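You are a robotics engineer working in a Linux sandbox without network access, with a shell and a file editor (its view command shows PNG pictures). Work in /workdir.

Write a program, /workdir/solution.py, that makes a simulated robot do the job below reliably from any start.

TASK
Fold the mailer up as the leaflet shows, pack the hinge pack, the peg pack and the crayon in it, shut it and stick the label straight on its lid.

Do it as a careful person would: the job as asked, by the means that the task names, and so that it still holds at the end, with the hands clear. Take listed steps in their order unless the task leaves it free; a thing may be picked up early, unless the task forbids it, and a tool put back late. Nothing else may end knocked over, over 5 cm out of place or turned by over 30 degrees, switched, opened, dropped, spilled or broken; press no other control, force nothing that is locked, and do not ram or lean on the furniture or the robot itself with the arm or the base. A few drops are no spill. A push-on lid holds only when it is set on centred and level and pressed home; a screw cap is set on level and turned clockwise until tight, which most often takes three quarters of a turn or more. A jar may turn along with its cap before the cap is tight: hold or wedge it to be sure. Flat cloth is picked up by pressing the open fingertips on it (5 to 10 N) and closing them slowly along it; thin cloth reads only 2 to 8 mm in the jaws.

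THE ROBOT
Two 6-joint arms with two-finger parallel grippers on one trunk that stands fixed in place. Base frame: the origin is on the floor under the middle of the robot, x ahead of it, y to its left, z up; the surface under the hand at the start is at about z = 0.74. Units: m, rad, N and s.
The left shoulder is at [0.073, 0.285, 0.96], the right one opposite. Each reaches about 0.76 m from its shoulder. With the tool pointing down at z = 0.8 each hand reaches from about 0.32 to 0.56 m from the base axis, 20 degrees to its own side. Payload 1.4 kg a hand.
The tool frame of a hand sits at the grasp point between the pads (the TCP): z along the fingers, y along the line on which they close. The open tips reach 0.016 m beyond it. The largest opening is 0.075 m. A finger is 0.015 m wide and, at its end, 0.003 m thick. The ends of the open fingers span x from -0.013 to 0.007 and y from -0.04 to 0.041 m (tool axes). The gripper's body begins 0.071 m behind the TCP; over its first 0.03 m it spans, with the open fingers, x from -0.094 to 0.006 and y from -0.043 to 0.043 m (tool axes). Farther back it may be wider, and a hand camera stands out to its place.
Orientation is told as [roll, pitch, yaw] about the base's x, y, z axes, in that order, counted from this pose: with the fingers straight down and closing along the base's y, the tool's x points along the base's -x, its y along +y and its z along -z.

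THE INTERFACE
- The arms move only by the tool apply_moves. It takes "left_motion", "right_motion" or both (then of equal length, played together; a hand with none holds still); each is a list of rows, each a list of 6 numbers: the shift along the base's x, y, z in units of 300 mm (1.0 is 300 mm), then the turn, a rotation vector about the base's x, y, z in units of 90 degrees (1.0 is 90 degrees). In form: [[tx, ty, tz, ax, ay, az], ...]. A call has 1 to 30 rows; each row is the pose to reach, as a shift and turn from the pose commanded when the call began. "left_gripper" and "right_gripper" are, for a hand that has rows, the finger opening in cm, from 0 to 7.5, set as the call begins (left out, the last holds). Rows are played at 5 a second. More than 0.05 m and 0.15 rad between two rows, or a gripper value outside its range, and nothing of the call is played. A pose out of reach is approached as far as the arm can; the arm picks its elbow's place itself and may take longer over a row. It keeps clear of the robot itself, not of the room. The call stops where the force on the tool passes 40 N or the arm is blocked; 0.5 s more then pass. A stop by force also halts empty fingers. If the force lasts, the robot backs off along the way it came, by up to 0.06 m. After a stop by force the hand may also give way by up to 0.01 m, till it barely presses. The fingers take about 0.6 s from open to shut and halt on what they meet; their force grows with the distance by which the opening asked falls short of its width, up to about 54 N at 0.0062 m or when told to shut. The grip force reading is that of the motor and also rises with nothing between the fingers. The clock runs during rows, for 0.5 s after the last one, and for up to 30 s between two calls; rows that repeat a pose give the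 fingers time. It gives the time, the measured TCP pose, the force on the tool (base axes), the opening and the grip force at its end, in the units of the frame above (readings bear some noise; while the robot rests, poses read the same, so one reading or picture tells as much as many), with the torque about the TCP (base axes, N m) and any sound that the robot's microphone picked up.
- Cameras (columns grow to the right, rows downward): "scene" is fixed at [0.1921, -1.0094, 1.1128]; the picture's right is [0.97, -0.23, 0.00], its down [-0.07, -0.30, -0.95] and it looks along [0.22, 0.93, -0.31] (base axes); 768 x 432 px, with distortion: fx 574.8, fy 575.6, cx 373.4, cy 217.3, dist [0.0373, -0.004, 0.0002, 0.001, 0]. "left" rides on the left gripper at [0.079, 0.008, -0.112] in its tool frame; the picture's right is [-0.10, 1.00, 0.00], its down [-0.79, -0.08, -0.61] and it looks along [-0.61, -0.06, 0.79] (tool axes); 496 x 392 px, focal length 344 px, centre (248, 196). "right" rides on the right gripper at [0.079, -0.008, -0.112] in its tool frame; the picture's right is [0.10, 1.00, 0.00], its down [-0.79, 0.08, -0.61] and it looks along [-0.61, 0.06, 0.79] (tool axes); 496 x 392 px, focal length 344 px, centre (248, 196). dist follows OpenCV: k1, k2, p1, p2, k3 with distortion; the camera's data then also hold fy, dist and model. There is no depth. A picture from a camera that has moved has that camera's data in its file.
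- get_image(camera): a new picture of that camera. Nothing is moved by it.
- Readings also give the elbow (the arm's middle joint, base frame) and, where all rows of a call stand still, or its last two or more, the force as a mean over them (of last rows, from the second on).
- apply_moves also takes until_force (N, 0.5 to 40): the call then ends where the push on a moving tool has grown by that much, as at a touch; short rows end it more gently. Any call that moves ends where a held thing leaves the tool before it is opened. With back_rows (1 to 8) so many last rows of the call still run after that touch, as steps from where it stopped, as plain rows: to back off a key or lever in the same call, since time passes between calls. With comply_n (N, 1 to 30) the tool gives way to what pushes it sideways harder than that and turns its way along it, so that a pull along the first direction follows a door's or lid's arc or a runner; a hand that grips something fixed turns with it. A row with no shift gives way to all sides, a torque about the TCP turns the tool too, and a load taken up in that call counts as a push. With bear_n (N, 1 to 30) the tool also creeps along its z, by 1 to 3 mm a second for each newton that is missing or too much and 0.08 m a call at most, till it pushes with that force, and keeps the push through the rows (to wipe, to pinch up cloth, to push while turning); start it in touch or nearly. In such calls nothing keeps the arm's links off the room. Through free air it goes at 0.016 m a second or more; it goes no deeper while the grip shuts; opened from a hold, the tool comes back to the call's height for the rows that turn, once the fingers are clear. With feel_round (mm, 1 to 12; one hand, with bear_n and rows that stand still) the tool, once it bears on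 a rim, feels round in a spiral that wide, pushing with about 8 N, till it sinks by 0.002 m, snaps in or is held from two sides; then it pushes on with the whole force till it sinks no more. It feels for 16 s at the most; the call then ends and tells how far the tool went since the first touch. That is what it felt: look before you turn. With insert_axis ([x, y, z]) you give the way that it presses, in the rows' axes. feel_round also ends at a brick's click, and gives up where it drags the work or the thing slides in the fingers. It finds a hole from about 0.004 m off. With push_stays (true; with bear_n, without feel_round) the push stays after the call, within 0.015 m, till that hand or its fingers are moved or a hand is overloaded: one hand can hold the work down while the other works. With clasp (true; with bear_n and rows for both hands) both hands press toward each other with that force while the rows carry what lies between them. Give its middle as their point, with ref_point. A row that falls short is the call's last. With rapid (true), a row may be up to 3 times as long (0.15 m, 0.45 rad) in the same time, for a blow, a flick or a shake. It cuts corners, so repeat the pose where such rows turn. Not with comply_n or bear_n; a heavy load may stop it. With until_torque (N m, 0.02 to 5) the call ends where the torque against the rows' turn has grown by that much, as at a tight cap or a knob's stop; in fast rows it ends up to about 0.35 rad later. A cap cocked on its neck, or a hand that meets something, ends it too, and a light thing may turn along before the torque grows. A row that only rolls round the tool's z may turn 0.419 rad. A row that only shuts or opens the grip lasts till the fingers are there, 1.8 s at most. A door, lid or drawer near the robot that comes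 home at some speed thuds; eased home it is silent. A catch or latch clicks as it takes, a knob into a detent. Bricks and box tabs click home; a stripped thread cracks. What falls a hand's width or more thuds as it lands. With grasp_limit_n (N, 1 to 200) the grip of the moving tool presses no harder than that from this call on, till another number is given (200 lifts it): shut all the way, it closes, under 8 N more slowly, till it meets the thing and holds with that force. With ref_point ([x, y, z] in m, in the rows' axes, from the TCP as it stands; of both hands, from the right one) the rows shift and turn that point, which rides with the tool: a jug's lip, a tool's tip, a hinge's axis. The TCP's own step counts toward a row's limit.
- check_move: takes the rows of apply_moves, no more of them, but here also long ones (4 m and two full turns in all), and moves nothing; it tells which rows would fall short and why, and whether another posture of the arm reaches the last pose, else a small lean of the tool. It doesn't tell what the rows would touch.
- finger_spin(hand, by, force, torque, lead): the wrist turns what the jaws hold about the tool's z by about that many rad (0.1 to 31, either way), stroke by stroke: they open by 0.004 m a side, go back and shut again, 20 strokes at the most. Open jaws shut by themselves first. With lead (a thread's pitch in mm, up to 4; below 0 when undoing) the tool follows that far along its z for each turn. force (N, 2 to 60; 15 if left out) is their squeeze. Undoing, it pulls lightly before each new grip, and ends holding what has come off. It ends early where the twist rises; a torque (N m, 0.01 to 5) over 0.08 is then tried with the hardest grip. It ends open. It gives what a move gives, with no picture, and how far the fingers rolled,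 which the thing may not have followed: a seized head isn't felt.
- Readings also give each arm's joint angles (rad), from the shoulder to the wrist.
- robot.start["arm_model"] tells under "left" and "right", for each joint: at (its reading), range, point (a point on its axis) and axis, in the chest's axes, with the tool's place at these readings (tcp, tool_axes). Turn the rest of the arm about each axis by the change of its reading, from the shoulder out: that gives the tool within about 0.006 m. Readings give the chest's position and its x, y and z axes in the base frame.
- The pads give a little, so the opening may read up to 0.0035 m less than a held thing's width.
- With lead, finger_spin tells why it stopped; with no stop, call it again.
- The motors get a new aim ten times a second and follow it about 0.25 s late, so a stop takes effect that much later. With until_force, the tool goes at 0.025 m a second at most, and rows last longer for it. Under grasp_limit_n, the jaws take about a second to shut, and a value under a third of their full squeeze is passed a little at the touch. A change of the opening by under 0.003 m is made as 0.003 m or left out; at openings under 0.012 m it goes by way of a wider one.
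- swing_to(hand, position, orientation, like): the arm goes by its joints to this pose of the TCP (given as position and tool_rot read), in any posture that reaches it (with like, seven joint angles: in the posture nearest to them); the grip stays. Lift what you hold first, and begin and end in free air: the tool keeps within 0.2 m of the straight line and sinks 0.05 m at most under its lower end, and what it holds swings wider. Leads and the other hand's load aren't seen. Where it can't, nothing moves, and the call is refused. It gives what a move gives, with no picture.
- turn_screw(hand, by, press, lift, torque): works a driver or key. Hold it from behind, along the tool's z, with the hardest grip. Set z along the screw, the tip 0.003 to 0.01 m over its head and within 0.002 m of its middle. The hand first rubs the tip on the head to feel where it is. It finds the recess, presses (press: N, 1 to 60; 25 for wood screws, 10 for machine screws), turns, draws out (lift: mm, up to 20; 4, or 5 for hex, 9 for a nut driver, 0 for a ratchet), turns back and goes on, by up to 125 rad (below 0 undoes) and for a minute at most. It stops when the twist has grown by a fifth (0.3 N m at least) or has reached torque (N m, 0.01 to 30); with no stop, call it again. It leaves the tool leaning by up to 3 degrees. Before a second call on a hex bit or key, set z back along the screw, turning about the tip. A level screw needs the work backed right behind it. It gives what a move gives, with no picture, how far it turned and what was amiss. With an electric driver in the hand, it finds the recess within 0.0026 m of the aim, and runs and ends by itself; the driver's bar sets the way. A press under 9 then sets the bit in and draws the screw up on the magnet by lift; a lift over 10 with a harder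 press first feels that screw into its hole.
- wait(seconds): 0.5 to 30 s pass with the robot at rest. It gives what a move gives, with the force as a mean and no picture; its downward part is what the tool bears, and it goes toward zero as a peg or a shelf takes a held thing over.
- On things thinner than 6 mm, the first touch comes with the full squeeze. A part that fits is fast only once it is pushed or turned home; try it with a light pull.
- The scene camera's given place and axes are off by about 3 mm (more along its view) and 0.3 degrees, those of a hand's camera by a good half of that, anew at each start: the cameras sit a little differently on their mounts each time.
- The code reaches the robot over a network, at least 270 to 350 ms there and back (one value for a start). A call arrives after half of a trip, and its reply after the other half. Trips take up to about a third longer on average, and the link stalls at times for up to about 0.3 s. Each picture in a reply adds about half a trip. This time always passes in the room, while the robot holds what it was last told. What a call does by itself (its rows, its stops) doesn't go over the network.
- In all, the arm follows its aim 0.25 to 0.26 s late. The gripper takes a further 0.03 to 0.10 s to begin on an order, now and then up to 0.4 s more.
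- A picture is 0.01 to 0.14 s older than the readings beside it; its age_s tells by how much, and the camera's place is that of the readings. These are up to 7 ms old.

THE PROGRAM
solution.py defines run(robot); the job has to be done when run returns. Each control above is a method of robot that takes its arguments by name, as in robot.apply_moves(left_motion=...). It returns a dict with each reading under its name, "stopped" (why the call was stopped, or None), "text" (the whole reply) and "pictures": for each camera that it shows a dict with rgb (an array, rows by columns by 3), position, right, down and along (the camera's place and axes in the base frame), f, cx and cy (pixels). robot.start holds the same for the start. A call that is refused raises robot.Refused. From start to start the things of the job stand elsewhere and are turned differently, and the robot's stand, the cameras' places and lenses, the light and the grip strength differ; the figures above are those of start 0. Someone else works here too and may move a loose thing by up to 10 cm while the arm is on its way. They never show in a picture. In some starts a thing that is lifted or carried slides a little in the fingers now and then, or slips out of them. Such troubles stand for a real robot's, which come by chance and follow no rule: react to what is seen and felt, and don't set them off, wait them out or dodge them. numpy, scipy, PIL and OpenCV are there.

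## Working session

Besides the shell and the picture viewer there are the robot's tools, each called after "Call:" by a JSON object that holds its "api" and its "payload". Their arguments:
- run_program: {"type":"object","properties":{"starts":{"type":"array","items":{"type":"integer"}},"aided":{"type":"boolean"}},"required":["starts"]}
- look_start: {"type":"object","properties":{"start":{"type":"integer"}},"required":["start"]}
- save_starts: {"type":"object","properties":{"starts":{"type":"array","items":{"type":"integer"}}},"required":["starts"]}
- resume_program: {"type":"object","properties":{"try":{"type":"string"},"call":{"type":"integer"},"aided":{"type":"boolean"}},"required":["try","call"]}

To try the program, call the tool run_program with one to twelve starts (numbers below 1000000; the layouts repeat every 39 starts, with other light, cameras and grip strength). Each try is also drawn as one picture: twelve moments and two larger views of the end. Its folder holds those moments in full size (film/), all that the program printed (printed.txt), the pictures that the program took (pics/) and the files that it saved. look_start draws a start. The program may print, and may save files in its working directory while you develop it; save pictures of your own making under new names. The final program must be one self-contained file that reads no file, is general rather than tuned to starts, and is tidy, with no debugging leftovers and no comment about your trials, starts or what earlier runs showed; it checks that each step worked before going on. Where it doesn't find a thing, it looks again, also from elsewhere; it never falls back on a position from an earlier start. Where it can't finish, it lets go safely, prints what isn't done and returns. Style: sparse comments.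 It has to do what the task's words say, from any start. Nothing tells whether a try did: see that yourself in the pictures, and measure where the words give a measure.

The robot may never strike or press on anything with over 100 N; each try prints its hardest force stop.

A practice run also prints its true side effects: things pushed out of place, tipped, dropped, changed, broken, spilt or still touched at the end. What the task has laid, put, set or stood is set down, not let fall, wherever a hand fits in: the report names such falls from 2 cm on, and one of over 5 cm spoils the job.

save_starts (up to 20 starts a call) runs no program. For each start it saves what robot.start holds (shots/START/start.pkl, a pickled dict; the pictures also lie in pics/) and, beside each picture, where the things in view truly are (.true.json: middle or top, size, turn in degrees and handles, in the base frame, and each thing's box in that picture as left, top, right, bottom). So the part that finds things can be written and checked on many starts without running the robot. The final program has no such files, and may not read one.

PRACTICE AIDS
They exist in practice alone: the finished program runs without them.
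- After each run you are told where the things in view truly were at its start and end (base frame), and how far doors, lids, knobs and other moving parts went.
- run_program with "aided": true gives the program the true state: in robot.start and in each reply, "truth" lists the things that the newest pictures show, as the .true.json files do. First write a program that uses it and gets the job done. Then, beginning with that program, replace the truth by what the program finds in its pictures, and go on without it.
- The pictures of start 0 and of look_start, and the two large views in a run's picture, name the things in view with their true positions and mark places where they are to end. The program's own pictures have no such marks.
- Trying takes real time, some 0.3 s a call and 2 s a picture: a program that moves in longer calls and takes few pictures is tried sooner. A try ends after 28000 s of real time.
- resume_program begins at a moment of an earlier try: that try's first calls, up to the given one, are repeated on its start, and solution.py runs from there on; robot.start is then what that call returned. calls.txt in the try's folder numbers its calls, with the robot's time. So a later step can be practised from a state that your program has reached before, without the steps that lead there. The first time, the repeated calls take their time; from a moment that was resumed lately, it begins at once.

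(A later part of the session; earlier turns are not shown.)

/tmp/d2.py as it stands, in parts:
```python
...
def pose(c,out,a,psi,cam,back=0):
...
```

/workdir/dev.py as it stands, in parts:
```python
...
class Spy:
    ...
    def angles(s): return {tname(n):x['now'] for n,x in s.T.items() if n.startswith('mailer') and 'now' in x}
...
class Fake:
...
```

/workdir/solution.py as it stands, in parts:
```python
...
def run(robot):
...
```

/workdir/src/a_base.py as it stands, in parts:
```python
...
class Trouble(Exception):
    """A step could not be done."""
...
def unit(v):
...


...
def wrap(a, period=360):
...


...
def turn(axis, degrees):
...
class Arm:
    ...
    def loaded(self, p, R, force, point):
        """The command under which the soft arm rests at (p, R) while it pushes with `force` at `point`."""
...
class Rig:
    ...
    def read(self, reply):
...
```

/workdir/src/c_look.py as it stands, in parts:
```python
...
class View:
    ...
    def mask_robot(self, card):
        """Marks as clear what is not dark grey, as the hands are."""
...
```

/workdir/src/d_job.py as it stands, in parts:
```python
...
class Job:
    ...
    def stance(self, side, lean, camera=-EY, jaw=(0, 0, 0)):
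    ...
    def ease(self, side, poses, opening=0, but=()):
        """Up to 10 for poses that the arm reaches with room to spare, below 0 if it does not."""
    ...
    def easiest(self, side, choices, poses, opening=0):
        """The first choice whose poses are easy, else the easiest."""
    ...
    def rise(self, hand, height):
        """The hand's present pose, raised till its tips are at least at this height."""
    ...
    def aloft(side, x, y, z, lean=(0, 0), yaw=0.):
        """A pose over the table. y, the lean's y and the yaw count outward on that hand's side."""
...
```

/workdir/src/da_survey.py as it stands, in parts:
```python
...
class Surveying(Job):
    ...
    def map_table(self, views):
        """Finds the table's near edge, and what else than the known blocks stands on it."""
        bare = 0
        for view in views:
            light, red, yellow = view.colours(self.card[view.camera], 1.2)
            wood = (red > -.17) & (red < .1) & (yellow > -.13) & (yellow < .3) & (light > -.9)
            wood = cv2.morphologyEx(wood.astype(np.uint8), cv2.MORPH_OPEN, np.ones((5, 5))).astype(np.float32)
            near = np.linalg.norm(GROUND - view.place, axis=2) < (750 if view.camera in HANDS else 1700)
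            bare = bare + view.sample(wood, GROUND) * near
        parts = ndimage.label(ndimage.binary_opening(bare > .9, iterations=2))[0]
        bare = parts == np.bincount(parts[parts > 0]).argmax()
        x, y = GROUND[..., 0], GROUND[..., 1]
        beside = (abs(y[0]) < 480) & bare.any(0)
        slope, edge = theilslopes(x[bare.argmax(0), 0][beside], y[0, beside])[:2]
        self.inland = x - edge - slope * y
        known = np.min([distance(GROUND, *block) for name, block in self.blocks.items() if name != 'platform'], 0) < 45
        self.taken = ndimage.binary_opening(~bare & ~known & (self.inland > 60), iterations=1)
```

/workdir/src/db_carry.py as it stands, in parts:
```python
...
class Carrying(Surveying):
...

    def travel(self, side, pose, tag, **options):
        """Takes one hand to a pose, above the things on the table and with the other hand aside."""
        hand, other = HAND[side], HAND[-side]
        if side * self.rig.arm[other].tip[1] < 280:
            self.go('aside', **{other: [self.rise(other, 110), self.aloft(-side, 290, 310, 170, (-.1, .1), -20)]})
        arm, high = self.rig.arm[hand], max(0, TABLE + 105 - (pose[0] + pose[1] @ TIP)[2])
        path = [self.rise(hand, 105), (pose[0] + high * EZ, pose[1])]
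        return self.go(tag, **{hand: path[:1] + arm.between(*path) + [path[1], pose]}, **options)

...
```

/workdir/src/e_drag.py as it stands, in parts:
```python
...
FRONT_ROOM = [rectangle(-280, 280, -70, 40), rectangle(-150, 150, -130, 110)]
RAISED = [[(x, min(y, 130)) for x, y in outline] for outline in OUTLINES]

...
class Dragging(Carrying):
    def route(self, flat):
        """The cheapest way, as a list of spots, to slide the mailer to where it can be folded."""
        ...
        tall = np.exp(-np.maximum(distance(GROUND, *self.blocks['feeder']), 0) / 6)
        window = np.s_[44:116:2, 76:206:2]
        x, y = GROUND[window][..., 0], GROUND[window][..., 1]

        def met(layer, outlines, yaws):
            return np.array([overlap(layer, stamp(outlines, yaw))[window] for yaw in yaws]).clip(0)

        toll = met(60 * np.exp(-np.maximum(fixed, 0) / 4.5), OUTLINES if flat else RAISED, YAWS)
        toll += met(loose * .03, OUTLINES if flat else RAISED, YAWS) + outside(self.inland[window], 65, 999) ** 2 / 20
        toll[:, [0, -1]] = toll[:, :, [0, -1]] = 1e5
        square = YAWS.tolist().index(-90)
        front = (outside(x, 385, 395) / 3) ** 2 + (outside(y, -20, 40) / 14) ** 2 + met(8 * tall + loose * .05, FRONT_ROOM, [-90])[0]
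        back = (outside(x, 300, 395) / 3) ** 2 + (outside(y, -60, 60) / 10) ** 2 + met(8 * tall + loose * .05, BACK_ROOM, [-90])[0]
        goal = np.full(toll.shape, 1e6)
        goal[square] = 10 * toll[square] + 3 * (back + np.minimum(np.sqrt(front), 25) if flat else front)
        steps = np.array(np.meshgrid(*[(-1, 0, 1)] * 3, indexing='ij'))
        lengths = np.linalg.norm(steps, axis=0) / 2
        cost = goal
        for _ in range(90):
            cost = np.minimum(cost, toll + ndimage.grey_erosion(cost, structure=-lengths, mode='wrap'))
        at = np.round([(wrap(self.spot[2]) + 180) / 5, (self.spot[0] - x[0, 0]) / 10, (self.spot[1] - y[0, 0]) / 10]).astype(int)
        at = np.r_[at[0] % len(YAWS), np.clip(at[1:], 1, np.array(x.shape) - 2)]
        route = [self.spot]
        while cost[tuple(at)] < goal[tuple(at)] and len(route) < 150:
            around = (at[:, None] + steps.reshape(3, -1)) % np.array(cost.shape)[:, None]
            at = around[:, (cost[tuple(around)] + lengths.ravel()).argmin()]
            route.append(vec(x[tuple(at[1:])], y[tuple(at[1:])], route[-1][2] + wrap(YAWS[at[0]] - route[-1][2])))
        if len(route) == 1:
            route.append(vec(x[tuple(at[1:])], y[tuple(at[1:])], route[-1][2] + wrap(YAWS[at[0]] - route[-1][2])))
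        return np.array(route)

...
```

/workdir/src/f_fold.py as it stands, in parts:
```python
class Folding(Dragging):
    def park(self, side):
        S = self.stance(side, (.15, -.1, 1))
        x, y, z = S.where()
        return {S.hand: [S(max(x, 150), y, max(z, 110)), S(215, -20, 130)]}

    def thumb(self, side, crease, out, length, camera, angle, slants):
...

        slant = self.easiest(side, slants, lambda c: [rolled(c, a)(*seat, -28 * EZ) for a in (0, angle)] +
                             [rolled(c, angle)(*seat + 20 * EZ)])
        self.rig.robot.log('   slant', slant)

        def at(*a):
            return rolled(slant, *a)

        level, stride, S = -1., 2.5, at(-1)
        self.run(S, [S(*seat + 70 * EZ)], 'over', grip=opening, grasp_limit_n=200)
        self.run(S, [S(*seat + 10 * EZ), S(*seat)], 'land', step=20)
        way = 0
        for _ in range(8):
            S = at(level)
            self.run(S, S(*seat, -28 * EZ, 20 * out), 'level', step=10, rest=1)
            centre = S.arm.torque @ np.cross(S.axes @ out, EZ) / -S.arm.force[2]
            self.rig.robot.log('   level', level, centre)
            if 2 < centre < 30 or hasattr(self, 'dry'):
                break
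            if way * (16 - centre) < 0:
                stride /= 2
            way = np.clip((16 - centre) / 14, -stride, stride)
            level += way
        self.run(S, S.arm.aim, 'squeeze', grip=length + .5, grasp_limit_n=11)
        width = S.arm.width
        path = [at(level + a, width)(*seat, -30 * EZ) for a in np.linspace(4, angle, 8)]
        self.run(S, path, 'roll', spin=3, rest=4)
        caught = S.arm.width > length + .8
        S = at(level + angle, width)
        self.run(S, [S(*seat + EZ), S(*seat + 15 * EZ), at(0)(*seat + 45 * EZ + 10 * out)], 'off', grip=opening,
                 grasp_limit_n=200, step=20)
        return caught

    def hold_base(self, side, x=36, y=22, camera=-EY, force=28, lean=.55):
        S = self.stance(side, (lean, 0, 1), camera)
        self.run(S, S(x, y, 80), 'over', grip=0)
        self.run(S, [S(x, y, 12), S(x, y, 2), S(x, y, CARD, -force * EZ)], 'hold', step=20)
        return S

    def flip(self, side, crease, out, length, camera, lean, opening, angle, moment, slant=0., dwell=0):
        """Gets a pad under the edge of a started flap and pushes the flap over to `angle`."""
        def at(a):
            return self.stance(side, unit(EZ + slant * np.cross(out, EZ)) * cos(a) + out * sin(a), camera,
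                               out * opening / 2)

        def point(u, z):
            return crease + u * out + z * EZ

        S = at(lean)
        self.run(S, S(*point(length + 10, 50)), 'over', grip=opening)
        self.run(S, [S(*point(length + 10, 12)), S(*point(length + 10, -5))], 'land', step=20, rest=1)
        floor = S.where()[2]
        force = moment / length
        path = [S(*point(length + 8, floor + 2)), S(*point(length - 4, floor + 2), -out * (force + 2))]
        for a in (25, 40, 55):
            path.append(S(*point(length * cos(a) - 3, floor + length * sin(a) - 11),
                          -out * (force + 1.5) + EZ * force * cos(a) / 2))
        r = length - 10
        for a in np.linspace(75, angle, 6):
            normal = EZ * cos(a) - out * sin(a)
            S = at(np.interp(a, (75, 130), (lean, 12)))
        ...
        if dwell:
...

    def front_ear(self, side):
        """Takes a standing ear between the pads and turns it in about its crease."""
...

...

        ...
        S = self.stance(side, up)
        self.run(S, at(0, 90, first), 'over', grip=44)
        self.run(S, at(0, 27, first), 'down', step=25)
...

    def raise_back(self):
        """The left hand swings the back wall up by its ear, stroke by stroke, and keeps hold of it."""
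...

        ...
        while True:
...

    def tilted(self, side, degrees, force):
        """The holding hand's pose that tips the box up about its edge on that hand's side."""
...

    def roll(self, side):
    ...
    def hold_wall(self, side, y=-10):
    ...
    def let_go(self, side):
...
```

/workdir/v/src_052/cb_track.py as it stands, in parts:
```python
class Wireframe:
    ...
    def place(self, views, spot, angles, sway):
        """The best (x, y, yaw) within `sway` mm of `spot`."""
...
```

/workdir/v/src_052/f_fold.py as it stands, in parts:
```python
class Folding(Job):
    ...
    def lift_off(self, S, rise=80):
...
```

View /workdir/v/m.png

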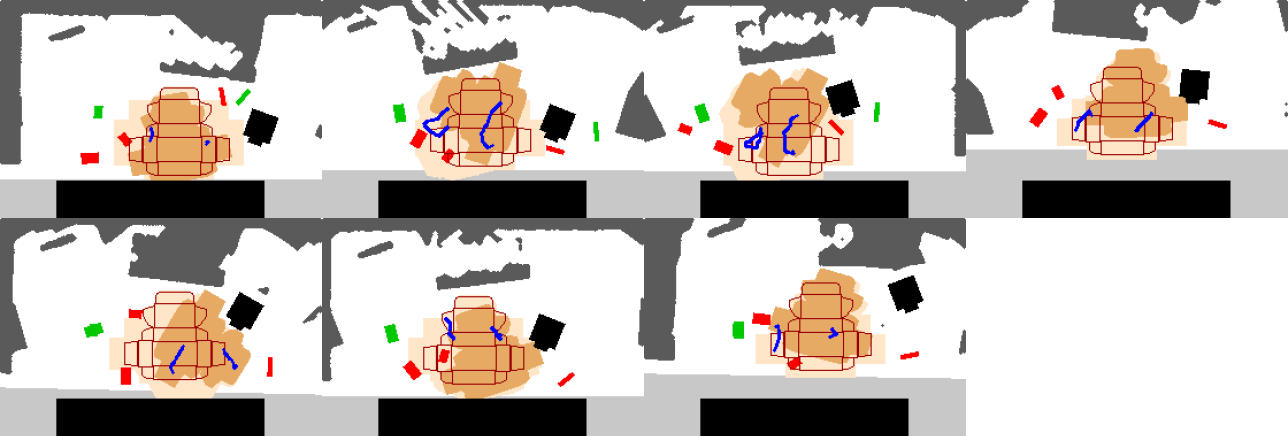

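```bash
cd /workdir && python - <<'E'
p='/workdir/src/e_drag.py'; s=open(p).read()
s=s.replace("met(loose * .03, OUT","met(loose * .01, OUT").replace("loose * .05","loose * .02").replace("np.minimum(np.sqrt(front), 25) if flat","np.minimum(front, 10 + np.sqrt(front).clip(0, 25)) if flat")
s=s.replace("min(y, 130)","min(y, 175)")
s=s.replace('''        if len(route) == 1:
            route.append(vec(x[tuple(at[1:])], y[tuple(at[1:])], route[-1][2] + wrap(YAWS[at[0]] - route[-1][2])))
''','')
s=s.replace('''        route = [self.spot]
        while cost[tuple(at)] < goal[tuple(at)] and len(route) < 150:
            around = (at[:, None] + steps.reshape(3, -1)) % np.array(cost.shape)[:, None]
            at = around[:, (cost[tuple(around)] + lengths.ravel()).argmin()]
            route.append(vec(x[tuple(at[1:])], y[tuple(at[1:])], route[-1][2] + wrap(YAWS[at[0]] - route[-1][2])))
''','''        route = [self.spot]
        while len(route) == 1 or cost[tuple(at)] < goal[tuple(at)] and len(route) < 150:
            if cost[tuple(at)] < goal[tuple(at)]:
                around = (at[:, None] + steps.reshape(3, -1)) % np.array(cost.shape)[:, None]
                at = around[:, (cost[tuple(around)] + lengths.ravel()).argmin()]
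            route.append(vec(x[tuple(at[1:])], y[tuple(at[1:])], route[-1][2] + wrap(YAWS[at[0]] - route[-1][2])))
''')
open(p,'w').write(s)
p='/workdir/src/da_survey.py'; s=open(p).read()
s=s.replace('''iterations=1)
''','''iterations=1)
        self.taken |= np.maximum.accumulate(self.taken & (self.inland > 360), 0)
''')
open(p,'w').write(s)
p='/workdir/src/db_carry.py'; s=open(p).read()
s=s.replace('''        hand, other = HAND[side], HAND[-side]
        if side * self.rig.arm[other].tip[1] < 280:
            self.go('aside', **{other: [self.rise(other, 110), self.aloft(-side, 290, 310, 170, (-.1, .1), -20)]})
        arm, high = self.rig.arm[hand], max(0, TABLE + 105 - (pose[0] + pose[1] @ TIP)[2])
''','''        self.aside(-side)
        hand = HAND[side]
        arm, high = self.rig.arm[hand], max(0, TABLE + 105 - (pose[0] + pose[1] @ TIP)[2])
''')
s=s.replace('''    def travel(self''','''    def aside(self, side):
        hand = HAND[side]
        if -side * self.rig.arm[hand].tip[1] < 300:
            self.go('aside', **{hand: [self.rise(hand, 110), self.aloft(side, 290, 330, 170, (-.1, .1), -20)]})

    def travel(self''')
open(p,'w').write(s)

p='/workdir/src/f_fold.py'; s=open(p).read()
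a=s.index('    def park(self'); b=s.index('        level, stride, S = -1.')
s=s[:a]+'''    def lookout(self, side):
        """The way to where a hand waits and watches the box."""
        S = self.stance(side, (.1, -.05, 1), (.55, -1, 0))
        return [self.rise(S.hand, 110), S(195, -70, 170)]

    def look(self, *sides, sway=12):
        """Finds the mailer anew, by these hands' cameras (else both) and the fixed one."""
        sides = sides or tuple(HAND)
        self.go('look', {HAND[s]: 0 for s in sides}, rest=2, **{HAND[s]: self.lookout(s) for s in sides})
        self.views = [self.view(HAND[s]) for s in sides] + [self.view('scene')]
        for view in self.views:
            view.mask_robot(self.card[view.camera])
        self.spot = self.wireframe.place(self.views, self.spot, self.angles, sway)

    def measure(self, name, low, high):
        self.angles[name] = self.wireframe.angle(self.views, self.spot, self.angles, name, low, high)
        return self.angles[name]

    def thumb(self, ways, length, toward, angle):
        """Starts a flat flap: one tip holds the card down behind the crease, the other pad presses on the flap's
        edge, and the hand rolls over the first. A way is (side, point on the crease, direction of the flap, slant)."""
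        opening = min(75, length + 20)

        def seat_of(way):
            return way[1] - way[2] * (opening - length) / 2 + CARD * EZ

        def rolled(way, a, width=opening):
            side, _, out, slant = way
            return self.stance(side, unit(EZ + slant * toward) * cos(a) - out * sin(a), toward, -out * width / 2)

        way = max(ways, key=lambda w: self.ease(w[0], [rolled(w, a)(*seat_of(w), -28 * EZ) for a in (0, angle)] +
                                                [rolled(w, angle)(*seat_of(w) + 20 * EZ)], opening))
        self.rig.robot.log('   way', way)
        seat, out = seat_of(way), way[2]
        if seat[0] < 0:
            self.aside(-way[0])

        def at(*a):
            return rolled(way, *a)

'''+s[b:]
s=s.replace("self.run(S, [S(*seat + 70 * EZ)], 'over'","self.run(S, [S(*seat + 100 * EZ), S(*seat + 60 * EZ)], 'over'")
s=s.replace('''        way = 0
        for _ in range(8):''','''        change = 0
        for _ in range(8):''').replace('''            if way * (16 - centre) < 0:
                stride /= 2
            way = np.clip((16 - centre) / 14, -stride, stride)
            level += way
''','''            if change * (16 - centre) < 0:
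                stride /= 2
            change = np.clip((16 - centre) / 14, -stride, stride)
            level += change
''')
a=s.index('    def hold_base(self'); b=s.index("        def point(u, z):")
s=s[:a]+'''    def hold_base(self, side, x, y, camera, lean, force=27):
        def at(pitch):
            return self.stance(side, (lean, pitch, 1), camera)

        S = at(self.easiest(side, (0, -.15, -.3), lambda c: [at(c)(x, y, 100), at(c)(x, y, CARD, -force * EZ)]))
        self.run(S, [self.rise(S.hand, 110), S(x + 30, y, 125), S(x, y, 80)], 'over', grip=0)
        self.run(S, [S(x, y, 12), S(x, y, 2), S(x, y, CARD, -force * EZ)], 'hold', step=20)
        return S

    def flip(self, side, crease, out, length, toward, lean, opening, angle, moment, slants, dwell=0):
        """Gets a pad under the edge of a started flap and pushes the flap over to `angle`."""
        def slanted(slant, a):
            return self.stance(side, unit(EZ + slant * toward) * cos(a) + out * sin(a), toward, out * opening / 2)

        slant = self.easiest(side, slants, lambda c: [slanted(c, lean)(*crease + (length + 10) * out),
                                                      slanted(c, 12)(*crease - 40 * out + 50 * EZ)], opening)

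        def at(a):
            return slanted(slant, a)

'''+s[b:]
s=s.replace("self.run(S, S(*point(length + 10, 50)), 'over', grip=opening)","self.run(S, [S(*point(length + 10, 100)), S(*point(length + 10, 50))], 'over', grip=opening)")
s=s.replace("self.run(S, at(0, 90, first), 'over', grip=44)","self.run(S, [self.rise(S.hand, 100), at(0, 90, first)], 'over', grip=44)")
a=s.index('    def raise_back(self'); b=s.index('    def tilted(self')
s=s[:a]+'''    def swing_back(self, hold):
        """The left hand swings the back wall up by its ear, as far as it can. Once the wall is upright it
        keeps hold of it, if asked to."""
        def at(a, pitch, force=None, rise=0):
            S = self.stance(-1, (0, -sin(pitch), cos(pitch)))
            return S(EAR_X + 1, BASE_Y + 26 * cos(a) - 23 * sin(a), 26 * sin(a) + 23 * cos(a) + rise, force)

        S, wall = self.stance(-1, (0, 0, 1)), self.angles.get('back', 0)
        first = self.easiest(-1, range(int(max(-16, wall - 46)), 30, 3), lambda c: [at(wall, c), at(wall, c, rise=42)], 32)
        top = self.easiest(-1, np.minimum(wall - first + vec(51, 46, 40, 33), 89.5), lambda c: [at(c, first + c - wall)])
        self.run(S, [self.rise(S.hand, 95), at(wall, first, rise=42)], 'over', grip=32, grasp_limit_n=200)
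        self.run(S, at(wall, first), 'down', step=20)
        self.run(S, at(wall, first), 'pinch', grip=0)
        path = [at(a, first + a - wall, vec(0, -2, -4 * sin(a))) for a in np.linspace(wall, top, 8)[1:]]
        hold = hold and top > 85
        self.run(S, path, 'raise', step=9, rest=2 if hold else 14)
        if hold:
            self.anchor, self.angles['back'] = at(top, first + top - wall), top
            self.run(S, S.arm.loaded(*self.anchor, -10 * EZ, self.anchor[0]), 'press', step=9, rest=2)
            return True
        rest = self.angles['back'] = max(wall, .55 * (top - 11.5))
        self.run(S, [at(a, first + a - wall) for a in np.linspace(top, rest + 4, 4)[1:]], 'ease', step=9)
        self.run(S, [S.arm.aim] * 2 + [at(rest, first + rest - wall, rise=42)], 'off', grip=32)
        return False

'''+s[b:]
s=s.rstrip()+'''

    def back_ears(self):
        for side in HAND:
            name = 'back ear', side
            for _ in range(4):
                if self.angles.get(name, 0) < 20:
                    self.thumb([(s, vec(s * side * EAR_X, 78, 0), s * side * EX, slant) for slant in (.1, .25, .4, .55, .7)
                                for s in (side, -side)], EAR, -EY, 34)
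                    self.angles[name] = 13
                    self.look()
                holder = self.hold_base(-side, 30, 18, -EY, .55)
                self.flip(side, vec(EAR_X, 78, 0), EX, EAR, -EY, 22, 40, 160, 90, (.15, .3, .45, .6))
                self.run(holder, self.lift_off(holder), 'off')
                self.angles[name] = 86
                self.look()
                if self.measure(name, 0, 130) > 70:
                    break
            else:
                raise Trouble('a back ear would not fold')

    def raise_back(self, hold):
        """Raises the back wall part way, or upright with the left hand staying on it."""
        for _ in range(5):
            holder = self.hold_base(1, 10, -2, EX, .8, 24)
            held = self.swing_back(hold)
            self.run(holder, self.lift_off(holder), 'off')
            self.look(*[1] * held)
            angle = self.measure('back', 0, 105)
            if held and angle > 70:
                (p, R), Q, hinge = self.anchor, turn(self.R @ EX, 88.5 - angle), self.t + self.R @ vec(0, BASE_Y, CARD / 2)
                self.anchor, self.angles['back'] = (hinge + Q @ (p - hinge), Q @ R), 88.5
                self.go('more', left=self.tilted(-1, 0, -10 * EZ), step=6, rest=2)
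                return
            if held:
                self.let_go(-1)
                self.look()
                self.measure('back', 0, 105)
            elif not hold and angle > 33:
                return
        raise Trouble('the back wall would not rise')

    def front_wall(self):
        for _ in range(4):
            if self.angles.get('front', 0) < 20:
                self.thumb([(s, vec(45, -BASE_Y, 0), -EY, slant) for slant in (.1, .25, .4, .55) for s in (1, -1)], WALL, EX, 32)
                self.angles['front'] = 12
                self.look()
            holder = self.hold_base(-1, 30, 0, EX, .8)
            self.flip(1, vec(50, -BASE_Y, 0), -EY, WALL, EX, 14, 50, 152, 330, (.4, .55), 15)
            self.run(holder, self.lift_off(holder), 'off')
            self.angles['front'] = 82
            self.look()
            if self.measure('front', 0, 110) > 70:
                return
        raise Trouble('the front wall would not fold')

    def front_ears(self):
        for side in HAND:
            for _ in range(3):
                holder = self.hold_base(-side, 30, 0, EX, .8)
                self.front_ear(side)
                self.run(holder, self.lift_off(holder), 'off')
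                self.angles['front ear', side] = 84
                self.look()
                if self.measure(('front ear', side), -20, 120) > 65:
                    break
            else:
                raise Trouble('a front ear would not fold')

    def side_walls(self):
        for side in (1, -1):
            self.roll(side)
            clicks = self.seat(side)
            self.rig.robot.log('   clicks', clicks)
            self.angles.update({(part, side): 90 for part in ('outer', 'top', 'inner')})
            self.angles.update({'front': 88, ('front ear', side): 90, ('back ear', side): 90})
            if side > 0:
                anchor = self.anchor
                self.look(1)
                self.hold_wall(1)
                anchor, self.anchor = self.anchor, anchor
                self.let_go(-1)
                self.anchor = anchor
                self.look(-1)
        self.let_go(1)
        self.look()
'''
open(p,'w').write(s)
E
cat > /tmp/d1.py <<'E'
exec(open('/workdir/vis.py').read())
class D(Folding):
    dry=1
    def look(s,*sides,sway=0):
        sides=sides or tuple(HAND); s.rig.robot.angles=s.angles
        s.go('look',{HAND[x]:0 for x in sides},**{HAND[x]:s.lookout(x) for x in sides})
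    def measure(s,n,*a): return s.angles[n]
c=vec(*map(float,sys.argv[1:4])); F=Fake(25,c); j=D(F); j.spot=c; F.check=False; j.look(); F.check=True
F.angles=j.angles
j.back_ears(); j.raise_back(False); j.front_wall(); j.front_ears(); j.raise_back(True); j.side_walls()
E
OMP_NUM_THREADS=1 python /tmp/d1.py 390 20 -90 > /tmp/d1.txt 2>&1; grep -v '^[0-9]* [a-z]* t[0-9]* \([lr]:[1-9][0-9]* \)*$' /tmp/d1.txt | sed -E 's/ [lr]\.tip[-+]\/[A-Za-z]+=-?[0-9]+//g' | cut -c1-170
```

```text
   way (-1, array([94.9, 78. ,  0. ]), array([1., 0., 0.]), 0.4)
4 level t9 l:66 l.fin-/table=-54 l.fin+/table=-45 l.body/table=0 l.body/oL=-1 l.body/tL=3 l.body/iL=4 l.body/beL=2
5 squeeze t10 l:66 l.fin-/table=-53 l.fin+/table=-46 l.body/table=0 l.body/oL=-1 l.body/tL=3 l.body/iL=4 l.body/beL=2
6 roll t14 l:34 l.fin-/table=-77 l.fin+/table=-48 l.body/table=-37 l.body/B=-1 l.body/oL=-1 l.body/tL=2 l.body/iL=3 l.body/beL=-1 l.body/L=-1 l.motor/table=-2 l.motor/B=-
7 off t17 l:27 l.fin-/table=-66 l.fin+/table=-26 l.body/table=-21 l.body/B=-1 l.body/L=-1
   choice 0 10
10 hold t25 r:54 r.fin-/table=-64 r.fin+/table=-63 r.body/table=-29 r.body/oR=-1 r.body/beR=-1 r.body/B=-1 r.body/tR=-1 r.body/iR=5 r.motor/table=6 r.motor/oR=3 r.motor/b
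   choice 0.15 10
11 over t27 l:31 r.fin-/table=-64 r.fin+/table=-63 r.body/table=-29 r.body/B=-1 r.body/oR=-1 r.body/tR=-1 r.body/iR=5 r.body/beR=-1 r.motor/table=6 r.motor/oR=3 r.motor/b
12 land t29 l:55 r.fin-/table=-64 r.fin+/table=-63 r.body/table=-29 r.body/B=-1 r.body/oR=-1 r.body/tR=-1 r.body/iR=5 r.body/beR=-1 r.motor/table=6 r.motor/oR=3 r.motor/b
13 fold t35 l:50 r.fin-/table=-64 r.fin+/table=-63 r.body/table=-29 r.body/B=-1 r.body/oR=-1 r.body/tR=-1 r.body/iR=5 r.body/beR=-1 r.motor/table=6 r.motor/oR=3 r.motor/b
14 off t37 l:44 r.fin-/table=-64 r.fin+/table=-63 r.body/table=-29 r.body/B=-1 r.body/oR=-1 r.body/tR=-1 r.body/iR=5 r.body/beR=-1 r.motor/table=6 r.motor/oR=3 r.motor/be
15 off t39 r:60 r.fin-/table=-64 r.fin+/table=-62 r.body/table=-32 r.body/B=-1 r.body/oR=-1 r.body/tR=-1 r.body/iR=-1 r.body/beR=-1 r.motor/table=1 r.motor/oR=2 r.motor/t
   way (1, array([94.9, 78. ,  0. ]), array([1., 0., 0.]), 0.55)
19 level t49 r:64 r.fin+/table=-65 r.fin-/table=-53 r.body/table=-12 r.body/oR=-1 r.body/tR=-1 r.body/iR=-1 r.body/beR=6 r.body/feR=4
20 squeeze t50 r:64 r.fin-/table=-54 r.fin+/table=-64 r.body/table=-12 r.body/oR=-1 r.body/tR=-1 r.body/iR=-1 r.body/feR=4 r.body/beR=6
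21 roll t54 r:31 r.fin-/table=-56 r.fin+/table=-86 r.body/table=-47 r.body/oR=-1 r.body/tR=-1 r.body/iR=-1 r.body/feR=-1 r.body/beR=-1 r.body/B=-1 r.body/F=4 r.motor/B=-1
22 off t57 r:24 r.fin-/table=-34 r.fin+/table=-76 r.body/table=-33 r.body/B=-1 r.body/L=2 r.body/oR=4 r.motor/table=3 r.motor/B=6 r.cam/table=0 r.cam/F=-1
   choice 0 10
25 hold t65 l:54 l.body/beL=-1 l.fin+/beL=-1 l.fin-/table=-55 l.fin+/table=-57 l.motor/beL=-1 l.fin-/beL=3 l.body/table=-22 l.body/oL=-1 l.body/B=-1 l.body/tL=7
   choice 0.15 10
26 over t68 r:32 l.fin-/table=-55 l.fin+/table=-57 l.body/table=-22 l.body/B=-1 l.body/oL=-1 l.body/tL=7 l.body/beL=-1 l.motor/beL=-1
27 land t69 r:56 l.fin-/table=-55 l.fin+/table=-57 l.body/table=-22 l.body/B=-1 l.body/oL=-1 l.body/tL=7 l.body/beL=-1 l.motor/beL=-1
28 fold t75 r:47 l.fin-/table=-55 l.fin+/table=-57 l.body/table=-22 l.body/B=-1 l.body/oL=-1 l.body/tL=7 l.body/beL=-1 l.motor/beL=-1
29 off t77 r:42 l.fin-/table=-55 l.fin+/table=-57 l.body/table=-22 l.body/B=-1 l.body/oL=-1 l.body/tL=7 l.body/beL=-1 l.motor/beL=-1
30 off t79 l:60 l.fin-/table=-54 l.fin+/table=-56 l.body/table=-25 l.body/B=-1 l.body/oL=-1 l.body/tL=-1 l.body/iL=-1 l.body/beL=-1 l.motor/beL=3 l.motor/oL=7 l.motor/tL=
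   choice 0 10
33 hold t88 r:57 r.fin-/table=-55 r.fin+/table=-54 r.body/B=-1 r.body/oR=-1 r.cam/iR=-1 r.body/table=-13 r.body/F=0 r.body/feR=-1 r.cam/table=-4
   choice -1 10
   choice 52.0 10
34 over t90 l:19 r.fin-/table=-55 r.fin+/table=-54 r.body/table=-13 r.body/B=-1 r.body/F=0 r.body/oR=-1 r.body/feR=-1 r.cam/table=-4 r.cam/iR=-1
35 down t92 l:22 r.fin-/table=-55 r.fin+/table=-54 r.body/table=-13 r.body/B=-1 r.body/F=0 r.body/oR=-1 r.body/feR=-1 r.cam/table=-4 r.cam/iR=-1
36 pinch t93 l:26 l.fin-/beL=2 l.fin+/beL=-1 r.fin-/table=-55 r.fin+/table=-54 r.body/table=-13 r.body/B=-1 r.body/F=0 r.body/oR=-1 r.body/feR=-1 r.cam/table=-4 r.cam/iR=
37 raise t98 l:30 l.fin-/beL=-1 l.fin+/beL=-1 r.fin-/table=-55 r.fin+/table=-54 r.body/table=-13 r.body/B=-1 r.body/F=0 r.body/oR=-1 r.body/feR=-1 r.cam/table=-4 r.cam/iR
38 ease t101 l:41 l.fin-/beL=1 l.fin+/beL=-1 r.fin-/table=-55 r.fin+/table=-54 r.body/table=-13 r.body/B=-1 r.body/F=0 r.body/oR=-1 r.body/feR=-1 r.cam/table=-4 r.cam/iR=
39 off t103 l:57 r.fin-/table=-55 r.fin+/table=-54 r.body/table=-13 r.body/B=-1 r.body/F=0 r.body/oR=-1 r.body/feR=-1 r.cam/table=-4 r.cam/iR=-1
40 off t105 r:39 r.fin-/table=-55 r.fin+/table=-55 r.body/table=-12 r.body/B=-1 r.body/F=3 r.body/oR=-1 r.body/feR=-1 r.boom/table=-15 r.cam/table=-38 r.cam/iR=-1
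   choice 0 10
43 hold t115 r:57 r.fin-/table=-55 r.fin+/table=-54 r.body/B=-1 r.body/oR=-1 r.cam/iR=-1 r.body/table=-13 r.body/F=0 r.body/feR=-1 r.cam/table=-4
   choice -4 10
   choice 77.275 10
44 over t117 l:14 r.fin-/table=-55 r.fin+/table=-54 r.body/table=-13 r.body/B=-1 r.body/F=0 r.body/oR=-1 r.body/feR=-1 r.cam/table=-4 r.cam/iR=-1
45 down t118 l:17 r.fin-/table=-55 r.fin+/table=-54 r.body/table=-13 r.body/B=-1 r.body/F=0 r.body/oR=-1 r.body/feR=-1 r.cam/table=-4 r.cam/iR=-1
46 pinch t119 l:22 l.fin-/beL=2 l.fin+/beL=-1 r.fin-/table=-55 r.fin+/table=-54 r.body/table=-13 r.body/B=-1 r.body/F=0 r.body/oR=-1 r.body/feR=-1 r.cam/table=-4 r.cam/iR
47 raise t126 l:27 l.fin-/beL=-1 l.fin+/beL=-1 r.fin-/table=-55 r.fin+/table=-54 r.body/table=-13 r.body/B=-1 r.body/F=0 r.body/oR=-1 r.body/feR=-1 r.cam/table=-4 r.cam/i
48 ease t129 l:39 l.fin-/beL=2 l.fin+/beL=-1 r.fin-/table=-55 r.fin+/table=-54 r.body/table=-13 r.body/B=-1 r.body/F=0 r.body/oR=-1 r.body/feR=-1 r.cam/table=-4 r.cam/iR=
49 off t130 l:40 r.fin-/table=-55 r.fin+/table=-54 r.body/table=-13 r.body/B=-1 r.body/F=0 r.body/oR=-1 r.body/feR=-1 r.cam/table=-4 r.cam/iR=-1
50 off t132 r:39 r.fin-/table=-55 r.fin+/table=-55 r.body/table=-12 r.body/B=-1 r.body/F=3 r.body/oR=-1 r.body/feR=-1 r.boom/table=-15 r.cam/table=-38 r.cam/iR=-1
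   way (1, array([ 45. , -54.1,   0. ]), array([-0., -1., -0.]), 0.25)
54 level t143 r:58 r.fin-/table=-35 r.fin+/table=-21
55 squeeze t144 r:58 r.fin-/table=-33 r.fin+/table=-22
56 roll t148 r:28 r.fin-/table=-61 r.fin+/table=-30 r.body/feR=6 r.body/table=-18 r.body/B=-1 r.body/F=6 r.body/oR=2
57 off t151 r:15 r.fin-/table=-48 r.fin+/table=-9 r.body/table=-1 r.body/B=-1
   choice 0 10
60 hold t160 l:54 l.fin-/table=-48 l.fin+/table=-50 l.body/beL=4 l.fin-/F=-1 l.fin-/feL=-1 l.fin+/F=-1 l.fin+/feL=-1 l.body/table=-9 l.body/oL=-1 l.cam/table=-1 l.cam/iL=
   choice 0.4 10
61 over t163 r:33 l.fin-/table=-48 l.fin-/F=-1 l.fin-/feL=-1 l.fin+/table=-50 l.fin+/F=-1 l.fin+/feL=-1 l.body/table=-9 l.body/B=1 l.body/oL=-1 l.body/feL=-1 l.cam/table=
62 land t165 r:41 l.fin-/table=-48 l.fin-/F=-1 l.fin-/feL=-1 l.fin+/table=-50 l.fin+/F=-1 l.fin+/feL=-1 l.body/table=-9 l.body/B=1 l.body/oL=-1 l.body/feL=-1 l.cam/table=
63 fold t172 r:42 l.fin-/table=-48 l.fin-/F=-1 l.fin-/feL=-1 l.fin+/table=-50 l.fin+/F=-1 l.fin+/feL=-1 l.body/table=-9 l.body/B=1 l.body/oL=-1 l.body/feL=-1 l.cam/table=
64  t173 r:64 l.fin-/table=-48 l.fin-/F=-1 l.fin-/feL=-1 l.fin+/table=-50 l.fin+/F=-1 l.fin+/feL=-1 l.body/table=-9 l.body/B=1 l.body/oL=-1 l.body/feL=-1 l.cam/table=-1 l
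65 off t190 r:58 l.fin-/table=-48 l.fin-/F=-1 l.fin-/feL=-1 l.fin+/table=-50 l.fin+/F=-1 l.fin+/feL=-1 l.body/table=-9 l.body/B=1 l.body/oL=-1 l.body/feL=-1 l.cam/table=-
66 off t192 l:34 l.fin-/table=-50 l.fin-/F=-1 l.fin-/feL=-1 l.fin+/table=-50 l.fin+/F=-1 l.fin+/feL=-1 l.body/table=-7 l.body/oL=-1 l.body/feL=-1 l.cam/table=-33 l.cam/iL
   choice 0 10
69 hold t202 r:56 r.fin-/table=-58 r.fin+/table=-57 r.body/F=-1 r.body/feR=-1 r.body/beR=2 r.fin+/feR=-1 r.fin+/F=-1 r.motor/feR=-1 r.fin-/F=-1 r.fin-/feR=-1 r.body/table
   choice 12 10
70 over t206 l:16 r.fin-/table=-58 r.fin-/F=-1 r.fin-/feR=-1 r.fin+/table=-57 r.fin+/F=-1 r.fin+/feR=-1 r.body/table=-17 r.body/B=-1 r.body/F=-1 r.body/oR=-1 r.body/tR=7 
71 down t207 l:16 r.fin-/table=-58 r.fin-/F=-1 r.fin-/feR=-1 r.fin+/table=-57 r.fin+/F=-1 r.fin+/feR=-1 r.body/table=-17 r.body/B=-1 r.body/F=-1 r.body/oR=-1 r.body/tR=7 
72 pinch t209 l:17 l.fin-/feL=4 l.fin+/feL=-1 r.fin-/table=-58 r.fin-/F=-1 r.fin-/feR=-1 r.fin+/table=-57 r.fin+/F=-1 r.fin+/feR=-1 r.body/table=-17 r.body/B=-1 r.body/F=
73 turn t215 l:22 l.fin+/feL=2 r.fin-/table=-58 r.fin-/F=-1 r.fin-/feR=-1 r.fin+/table=-57 r.fin+/F=-1 r.fin+/feR=-1 r.body/table=-17 r.body/B=-1 r.body/F=-1 r.body/oR=-1
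74  t219 l:54 r.fin-/table=-58 r.fin-/F=-1 r.fin-/feR=-1 r.fin+/table=-57 r.fin+/F=-1 r.fin+/feR=-1 r.body/table=-17 r.body/B=-1 r.body/F=-1 r.body/oR=-1 r.body/tR=7 r.bo
75 back t221 l:54 r.fin-/table=-58 r.fin-/F=-1 r.fin-/feR=-1 r.fin+/table=-57 r.fin+/F=-1 r.fin+/feR=-1 r.body/table=-17 r.body/B=-1 r.body/F=-1 r.body/oR=-1 r.body/tR=7 
76 off t224 l:44 r.fin-/table=-58 r.fin-/F=-1 r.fin-/feR=-1 r.fin+/table=-57 r.fin+/F=-1 r.fin+/feR=-1 r.body/table=-17 r.body/B=-1 r.body/F=-1 r.body/oR=-1 r.body/tR=7 r
77 off t225 r:35 r.fin-/table=-58 r.fin-/F=-1 r.fin-/feR=-1 r.fin+/table=-58 r.fin+/F=3 r.fin+/feR=4 r.body/table=-15 r.body/B=5 r.body/F=-1 r.body/oR=-1 r.body/tR=-1 r.b
   choice 0 10
80 hold t235 l:54 l.fin-/feL=-1 l.body/feL=-1 l.fin-/table=-48 l.fin+/table=-50 l.fin+/feL=-1 l.body/F=-1 l.body/beL=4 l.fin-/F=-1 l.motor/feL=-1 l.fin+/F=-1 l.body/table
   choice 20 10
81 over t239 r:17 l.fin-/table=-48 l.fin-/F=-1 l.fin-/feL=-1 l.fin+/table=-50 l.fin+/F=-1 l.fin+/feL=-1 l.body/table=-9 l.body/B=1 l.body/F=-1 l.body/oL=-1 l.body/feL=-1 
82 down t241 r:18 l.fin-/table=-48 l.fin-/F=-1 l.fin-/feL=-1 l.fin+/table=-50 l.fin+/F=-1 l.fin+/feL=-1 l.body/table=-9 l.body/B=1 l.body/F=-1 l.body/oL=-1 l.body/feL=-1 
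83 pinch t242 r:18 l.fin-/table=-48 l.fin-/F=-1 l.fin-/feL=-1 l.fin+/table=-50 l.fin+/F=-1 l.fin+/feL=-1 l.body/table=-9 l.body/B=1 l.body/F=-1 l.body/oL=-1 l.body/feL=-1
84 turn t249 r:23 l.fin-/table=-48 l.fin-/F=-1 l.fin-/feL=-1 l.fin+/table=-50 l.fin+/F=-1 l.fin+/feL=-1 l.body/table=-9 l.body/B=1 l.body/F=-1 l.body/oL=-1 l.body/feL=-1 
85  t253 r:50 l.fin-/table=-48 l.fin-/F=-1 l.fin-/feL=-1 l.fin+/table=-50 l.fin+/F=-1 l.fin+/feL=-1 l.body/table=-9 l.body/B=1 l.body/F=-1 l.body/oL=-1 l.body/feL=-1 l.mo
86 back t255 r:50 l.fin-/table=-48 l.fin-/F=-1 l.fin-/feL=-1 l.fin+/table=-50 l.fin+/F=-1 l.fin+/feL=-1 l.body/table=-9 l.body/B=1 l.body/F=-1 l.body/oL=-1 l.body/feL=-1 
87 off t257 r:41 l.fin-/table=-48 l.fin-/F=-1 l.fin-/feL=-1 l.fin+/table=-50 l.fin+/F=-1 l.fin+/feL=-1 l.body/table=-9 l.body/B=1 l.body/F=-1 l.body/oL=-1 l.body/feL=-1 l
88 off t259 l:34 l.fin-/table=-50 l.fin-/F=-1 l.fin-/feL=2 l.fin+/table=-50 l.fin+/F=-1 l.fin+/feL=-1 l.body/table=-7 l.body/F=-1 l.body/oL=-1 l.body/feL=-1 l.motor/F=-1 
   choice 0 10
91 hold t269 r:57 r.fin-/table=-55 r.fin+/table=-54 r.body/F=-1 r.fin+/F=-1 r.fin+/feR=-1 r.body/feR=-1 r.fin-/feR=-1 r.motor/F=-1 r.body/B=-1 r.body/oR=-1 r.motor/feR=-1
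   choice -3 10
   choice 89.5 10
92 over t271 l:18 r.fin-/table=-55 r.fin-/F=-1 r.fin-/feR=-1 r.fin+/table=-54 r.fin+/F=-1 r.fin+/feR=-1 r.body/table=-13 r.body/B=-1 r.body/F=-1 r.body/oR=-1 r.body/feR=-
93 down t273 l:21 r.fin-/table=-55 r.fin-/F=-1 r.fin-/feR=-1 r.fin+/table=-54 r.fin+/F=-1 r.fin+/feR=-1 r.body/table=-13 r.body/B=-1 r.body/F=-1 r.body/oR=-1 r.body/feR=-
94 pinch t274 l:25 l.fin-/beL=2 l.fin+/beL=-1 r.fin-/table=-55 r.fin-/F=-1 r.fin-/feR=-1 r.fin+/table=-54 r.fin+/F=-1 r.fin+/feR=-1 r.body/table=-13 r.body/B=-1 r.body/F=
95 raise t278 l:30 l.fin-/beL=-1 l.fin+/beL=-1 r.fin-/table=-55 r.fin-/F=-1 r.fin-/feR=-1 r.fin+/table=-54 r.fin+/F=-1 r.fin+/feR=-1 r.body/table=-13 r.body/B=-1 r.body/F
96 press t280 l:35 l.fin-/F=-1 l.fin-/feL=-1 l.fin-/beL=-1 l.fin+/feL=5 l.fin+/beL=6 l.body/F=-1 l.body/feL=-1 r.fin-/table=-55 r.fin-/F=-1 r.fin-/feR=-1 r.fin+/table=-54
97 off t281 r:39 l.fin-/table=3 l.fin-/F=-1 l.fin-/feL=-1 l.fin-/beL=3 l.fin+/table=4 l.body/F=-1 l.body/feL=-1 r.fin-/table=-55 r.fin-/F=-1 r.fin-/feR=-1 r.fin+/table=-5
98 look t285 r:28 l.fin-/table=3 l.fin-/F=-1 l.fin-/feL=-1 l.fin-/beL=3 l.fin+/table=4 l.body/F=-1 l.body/feL=-1 r.fin-/F=5 r.fin-/feR=5
99 more t287 l:35 l.fin-/table=3 l.fin-/F=-1 l.fin-/feL=-1 l.fin-/beL=5 l.fin+/table=3 l.body/F=-1 l.body/feL=-1
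100 over t289 l:31 r:35 l.fin-/table=-1 l.fin-/F=-1 l.fin-/feL=-1 l.fin+/table=-2 l.body/F=-1 l.body/feL=-1
101 under t291 r:34 l.fin-/table=-1 l.fin-/F=4 l.fin-/feL=4 l.fin+/table=-2 l.body/F=-1 l.body/feL=-1
102 lower t294 l:32 r:34 l.fin-/table=-1 l.fin-/F=-1 l.fin-/feL=-1 l.fin+/table=-1 l.body/F=-1 l.body/feL=-1
103 up t298 r:35 l.fin-/table=-1 l.fin-/F=-1 l.fin-/feL=-1 l.fin+/table=0 l.body/F=-1 l.body/feL=-1
104 open t300 r:47 l.fin-/table=-1 l.fin-/F=-1 l.fin-/feL=-1 l.fin+/table=0 l.body/F=-1 l.body/feL=-1
105 over t302 r:48 l.fin-/table=-1 l.fin-/F=-1 l.fin-/feL=-1 l.fin+/table=0 l.body/F=-1 l.body/feL=-1 r.fin+/feR=-1 r.fin+/F=7
106 down t305 r:49 l.fin-/table=-1 l.fin-/F=-1 l.fin-/feL=-1 l.fin+/table=0 l.body/F=-1 l.body/feL=-1 r.fin+/feR=-1 r.fin-/feR=6
107 close t308 r:56 l.fin-/table=-1 l.fin-/F=-1 l.fin-/feL=-1 l.fin+/table=0 l.body/F=-1 l.body/feL=-1 r.fin-/feR=-1
108 close t309 r:58 l.fin-/table=-1 l.fin-/F=-1 l.fin-/feL=-1 l.fin+/table=0 l.body/F=-1 l.body/feL=-1 r.fin-/feR=-1
109 close t311 r:57 l.fin-/table=-1 l.fin-/F=-1 l.fin-/feL=-1 l.fin+/table=0 l.body/F=-1 l.body/feL=-1 r.fin-/feR=-1
110 deep t312 r:57 l.fin-/table=-1 l.fin-/F=-1 l.fin-/feL=-1 l.fin+/table=0 l.body/F=-1 l.body/feL=-1 r.fin-/feR=-1
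111 flush t314 l:34 r:55 l.fin-/table=-7 l.fin-/F=-0 l.fin-/feL=-1 l.fin+/table=-5 l.body/F=-1 l.body/feL=-1 r.fin-/feR=-1 r.fin+/feR=-1 r.body/F=2 r.body/feR=5
112 slide t316 r:53 l.fin-/table=-7 l.fin+/table=-5 l.body/F=-1 l.body/feL=-1 r.fin+/F=7 r.fin+/feR=7 r.body/F=-1 r.body/feR=-1 r.fin+/table=-1 r.fin-/table=5
113 ease t318 l:35 r:53 l.fin-/table=-6 l.fin+/table=-5 l.body/F=-1 l.body/feL=-1 r.fin+/table=5 r.fin+/F=-1 r.fin+/feR=-1 r.body/F=-1 r.body/feR=-1 l.fin-/feL=-1 l.fin-/
114 off t320 r:54 l.fin-/table=-1 l.fin-/F=-1 l.fin-/feL=-1 l.fin+/table=0 l.body/F=-1 l.body/feL=-1 r.fin-/feR=-1 r.fin-/beR=6
115 shut t322 r:63 l.fin-/table=-1 l.fin-/F=-1 l.fin-/feL=-1 l.fin+/table=0 l.body/F=-1 l.body/feL=-1 r.body/T=7
116 land t323 r:63 l.fin-/table=-1 l.fin-/F=-1 l.fin-/feL=-1 l.fin+/table=0 l.body/F=-1 l.body/feL=-1 r.body/T=7
117 seat t325 r:61 l.fin-/table=-1 l.fin-/F=-1 l.fin-/feL=-1 l.fin+/table=0 l.body/F=-1 l.body/feL=-1 r.fin-/feR=5 r.fin+/feR=1
118 seat t327 r:60 l.fin-/table=-1 l.fin-/F=-1 l.fin-/feL=-1 l.fin+/table=0 l.body/F=-1 l.body/feL=-1 r.fin+/feR=3 r.fin+/F=7
119 off t329 r:45 l.fin-/table=-1 l.fin-/F=-1 l.fin-/feL=-1 l.fin+/table=0 l.body/F=-1 l.body/feL=-1 r.cam/platform=19
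   clicks 0
120 look t331 r:28 l.fin-/table=-1 l.fin-/F=-1 l.fin-/feL=-1 l.fin+/table=0 l.body/F=-1 l.body/feL=-1
121 over t333 r:36 l.fin-/table=-1 l.fin-/F=-1 l.fin-/feL=-1 l.fin+/table=0 l.body/F=-1 l.body/feL=-1
122 down t335 r:55 l.fin-/table=-1 l.fin-/F=-1 l.fin-/feL=-1 l.fin+/table=0 l.body/F=-1 l.body/feL=-1 r.fin-/oR=6 r.fin-/tR=7
123 pinch t336 r:55 l.fin-/table=-1 l.fin-/F=-1 l.fin-/feL=-1 l.fin+/table=0 l.body/F=-1 l.body/feL=-1 r.fin-/oR=-1 r.fin-/tR=-1 r.fin-/iR=-1 r.fin-/feR=-1 r.fin+/oR=4 r.
124 unload t338 l:36 l.fin-/table=8 l.fin-/F=-1 l.fin-/feL=-1 l.fin-/beL=-1 l.body/F=-1 l.body/feL=-1 r.fin-/oR=-1 r.fin-/tR=-1 r.fin-/iR=-1 r.fin-/feR=-1 r.fin+/oR=4 r.f
125 off t340 l:31 l.fin+/beL=7 r.fin-/oR=-1 r.fin-/tR=-1 r.fin-/iR=-1 r.fin-/feR=-1 r.fin+/oR=4 r.fin+/tR=-1 r.fin+/iR=-1 r.fin+/feR=1
126 look t343 l:28 r.fin-/oR=-1 r.fin-/tR=-1 r.fin-/iR=-1 r.fin-/feR=-1 r.fin+/oR=4 r.fin+/tR=-1 r.fin+/iR=-1 r.fin+/feR=1
127 over t345 l:35 r:46 r.fin-/oR=-1 r.fin-/tR=-1 r.fin-/iR=4 r.fin-/feR=0 r.fin+/oR=-1 r.fin+/tR=-1 r.fin+/iR=-1 r.fin+/feR=-1 r.fin+/F=2
128 under t347 l:35 r.fin+/oR=8
129 lower t350 l:35 r:48 r.fin+/oR=-1 r.fin+/tR=-1 r.fin+/F=3 r.fin+/feR=3 r.fin+/iR=6
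130 up t354 l:36 r.fin+/F=3 r.fin+/oR=-1 r.fin+/tR=-1 r.fin+/iR=6 r.fin+/feR=3
131 open t356 l:42 r.fin+/F=3 r.fin+/oR=-1 r.fin+/tR=-1 r.fin+/iR=6 r.fin+/feR=3
132 over t358 l:42 r.fin+/F=3 r.fin+/oR=-1 r.fin+/tR=-1 r.fin+/iR=6 r.fin+/feR=3 l.fin-/F=1 l.fin-/feL=-1
133 down t361 l:43 l.fin-/F=3 l.fin-/feL=2 r.fin+/F=3 r.fin+/oR=-1 r.fin+/tR=-1 r.fin+/iR=6 r.fin+/feR=3 l.fin+/feL=6
134 close t363 l:49 l.fin+/feL=-1 r.fin+/F=3 r.fin+/oR=-1 r.fin+/tR=-1 r.fin+/iR=6 r.fin+/feR=3
135 close t365 l:51 l.fin+/feL=-1 r.fin+/F=3 r.fin+/oR=-1 r.fin+/tR=-1 r.fin+/iR=6 r.fin+/feR=3
136 close t366 l:50 l.fin+/feL=-1 r.fin+/F=3 r.fin+/oR=-1 r.fin+/tR=-1 r.fin+/iR=6 r.fin+/feR=3
137 deep t367 l:49 l.fin+/feL=-1 r.fin+/F=3 r.fin+/oR=-1 r.fin+/tR=-1 r.fin+/iR=6 r.fin+/feR=3
138 flush t370 l:48 r:52 l.fin-/feL=-1 l.fin+/feL=-1 r.fin+/F=6 r.fin+/oR=3 r.fin+/tR=3 r.fin+/feR=7 l.fin-/F=4 r.body/F=4 r.body/oR=3 r.body/tR=4 r.body/iR=5 r.body/feR=
139 slide t372 l:46 l.fin-/F=6 l.fin-/feL=6 l.body/F=-1 l.body/feL=-1 r.body/F=4 r.body/oR=3 r.body/tR=4 r.body/iR=6 r.body/feR=5 l.fin-/table=1 l.fin+/table=7
140 ease t374 l:46 r:52 l.fin-/table=7 l.fin-/F=-1 l.fin-/feL=-1 l.body/F=-1 l.body/feL=1 r.body/F=5 r.body/oR=5 r.body/tR=5 r.body/iR=5 r.body/feR=6 r.fin+/oR=-1 r.fin+/
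141 off t376 l:47 l.fin+/feL=-0 l.fin+/beL=6 r.fin+/F=3 r.fin+/oR=-1 r.fin+/tR=-1 r.fin+/iR=6 r.fin+/feR=3
142 shut t377 l:57 l.body/T=7 r.fin+/F=3 r.fin+/oR=-1 r.fin+/tR=-1 r.fin+/iR=6 r.fin+/feR=3
143 land t379 l:56 l.body/T=7 r.fin+/F=3 r.fin+/oR=-1 r.fin+/tR=-1 r.fin+/iR=6 r.fin+/feR=3
144 seat t381 l:54 r.fin+/F=3 r.fin+/oR=-1 r.fin+/tR=-1 r.fin+/iR=6 r.fin+/feR=3 l.fin-/feL=2 l.fin+/feL=7
145 seat t383 l:53 l.fin-/F=5 l.fin-/feL=4 r.fin+/F=3 r.fin+/oR=-1 r.fin+/tR=-1 r.fin+/iR=6 r.fin+/feR=3
146 off t384 l:39 r.fin+/F=3 r.fin+/oR=-1 r.fin+/tR=-1 r.fin+/iR=6 r.fin+/feR=3 l.cam/platform=18
   clicks 0
147 unload t386 r:53 r.fin+/F=-1 r.fin+/oR=-1 r.fin+/tR=-1 r.fin+/iR=-1 r.fin+/feR=-1 r.fin-/oR=-1 r.fin-/tR=-1 r.fin-/iR=-1 r.fin-/feR=-1
148 off t388 r:54 r.fin-/oR=5 r.fin-/tR=6
```

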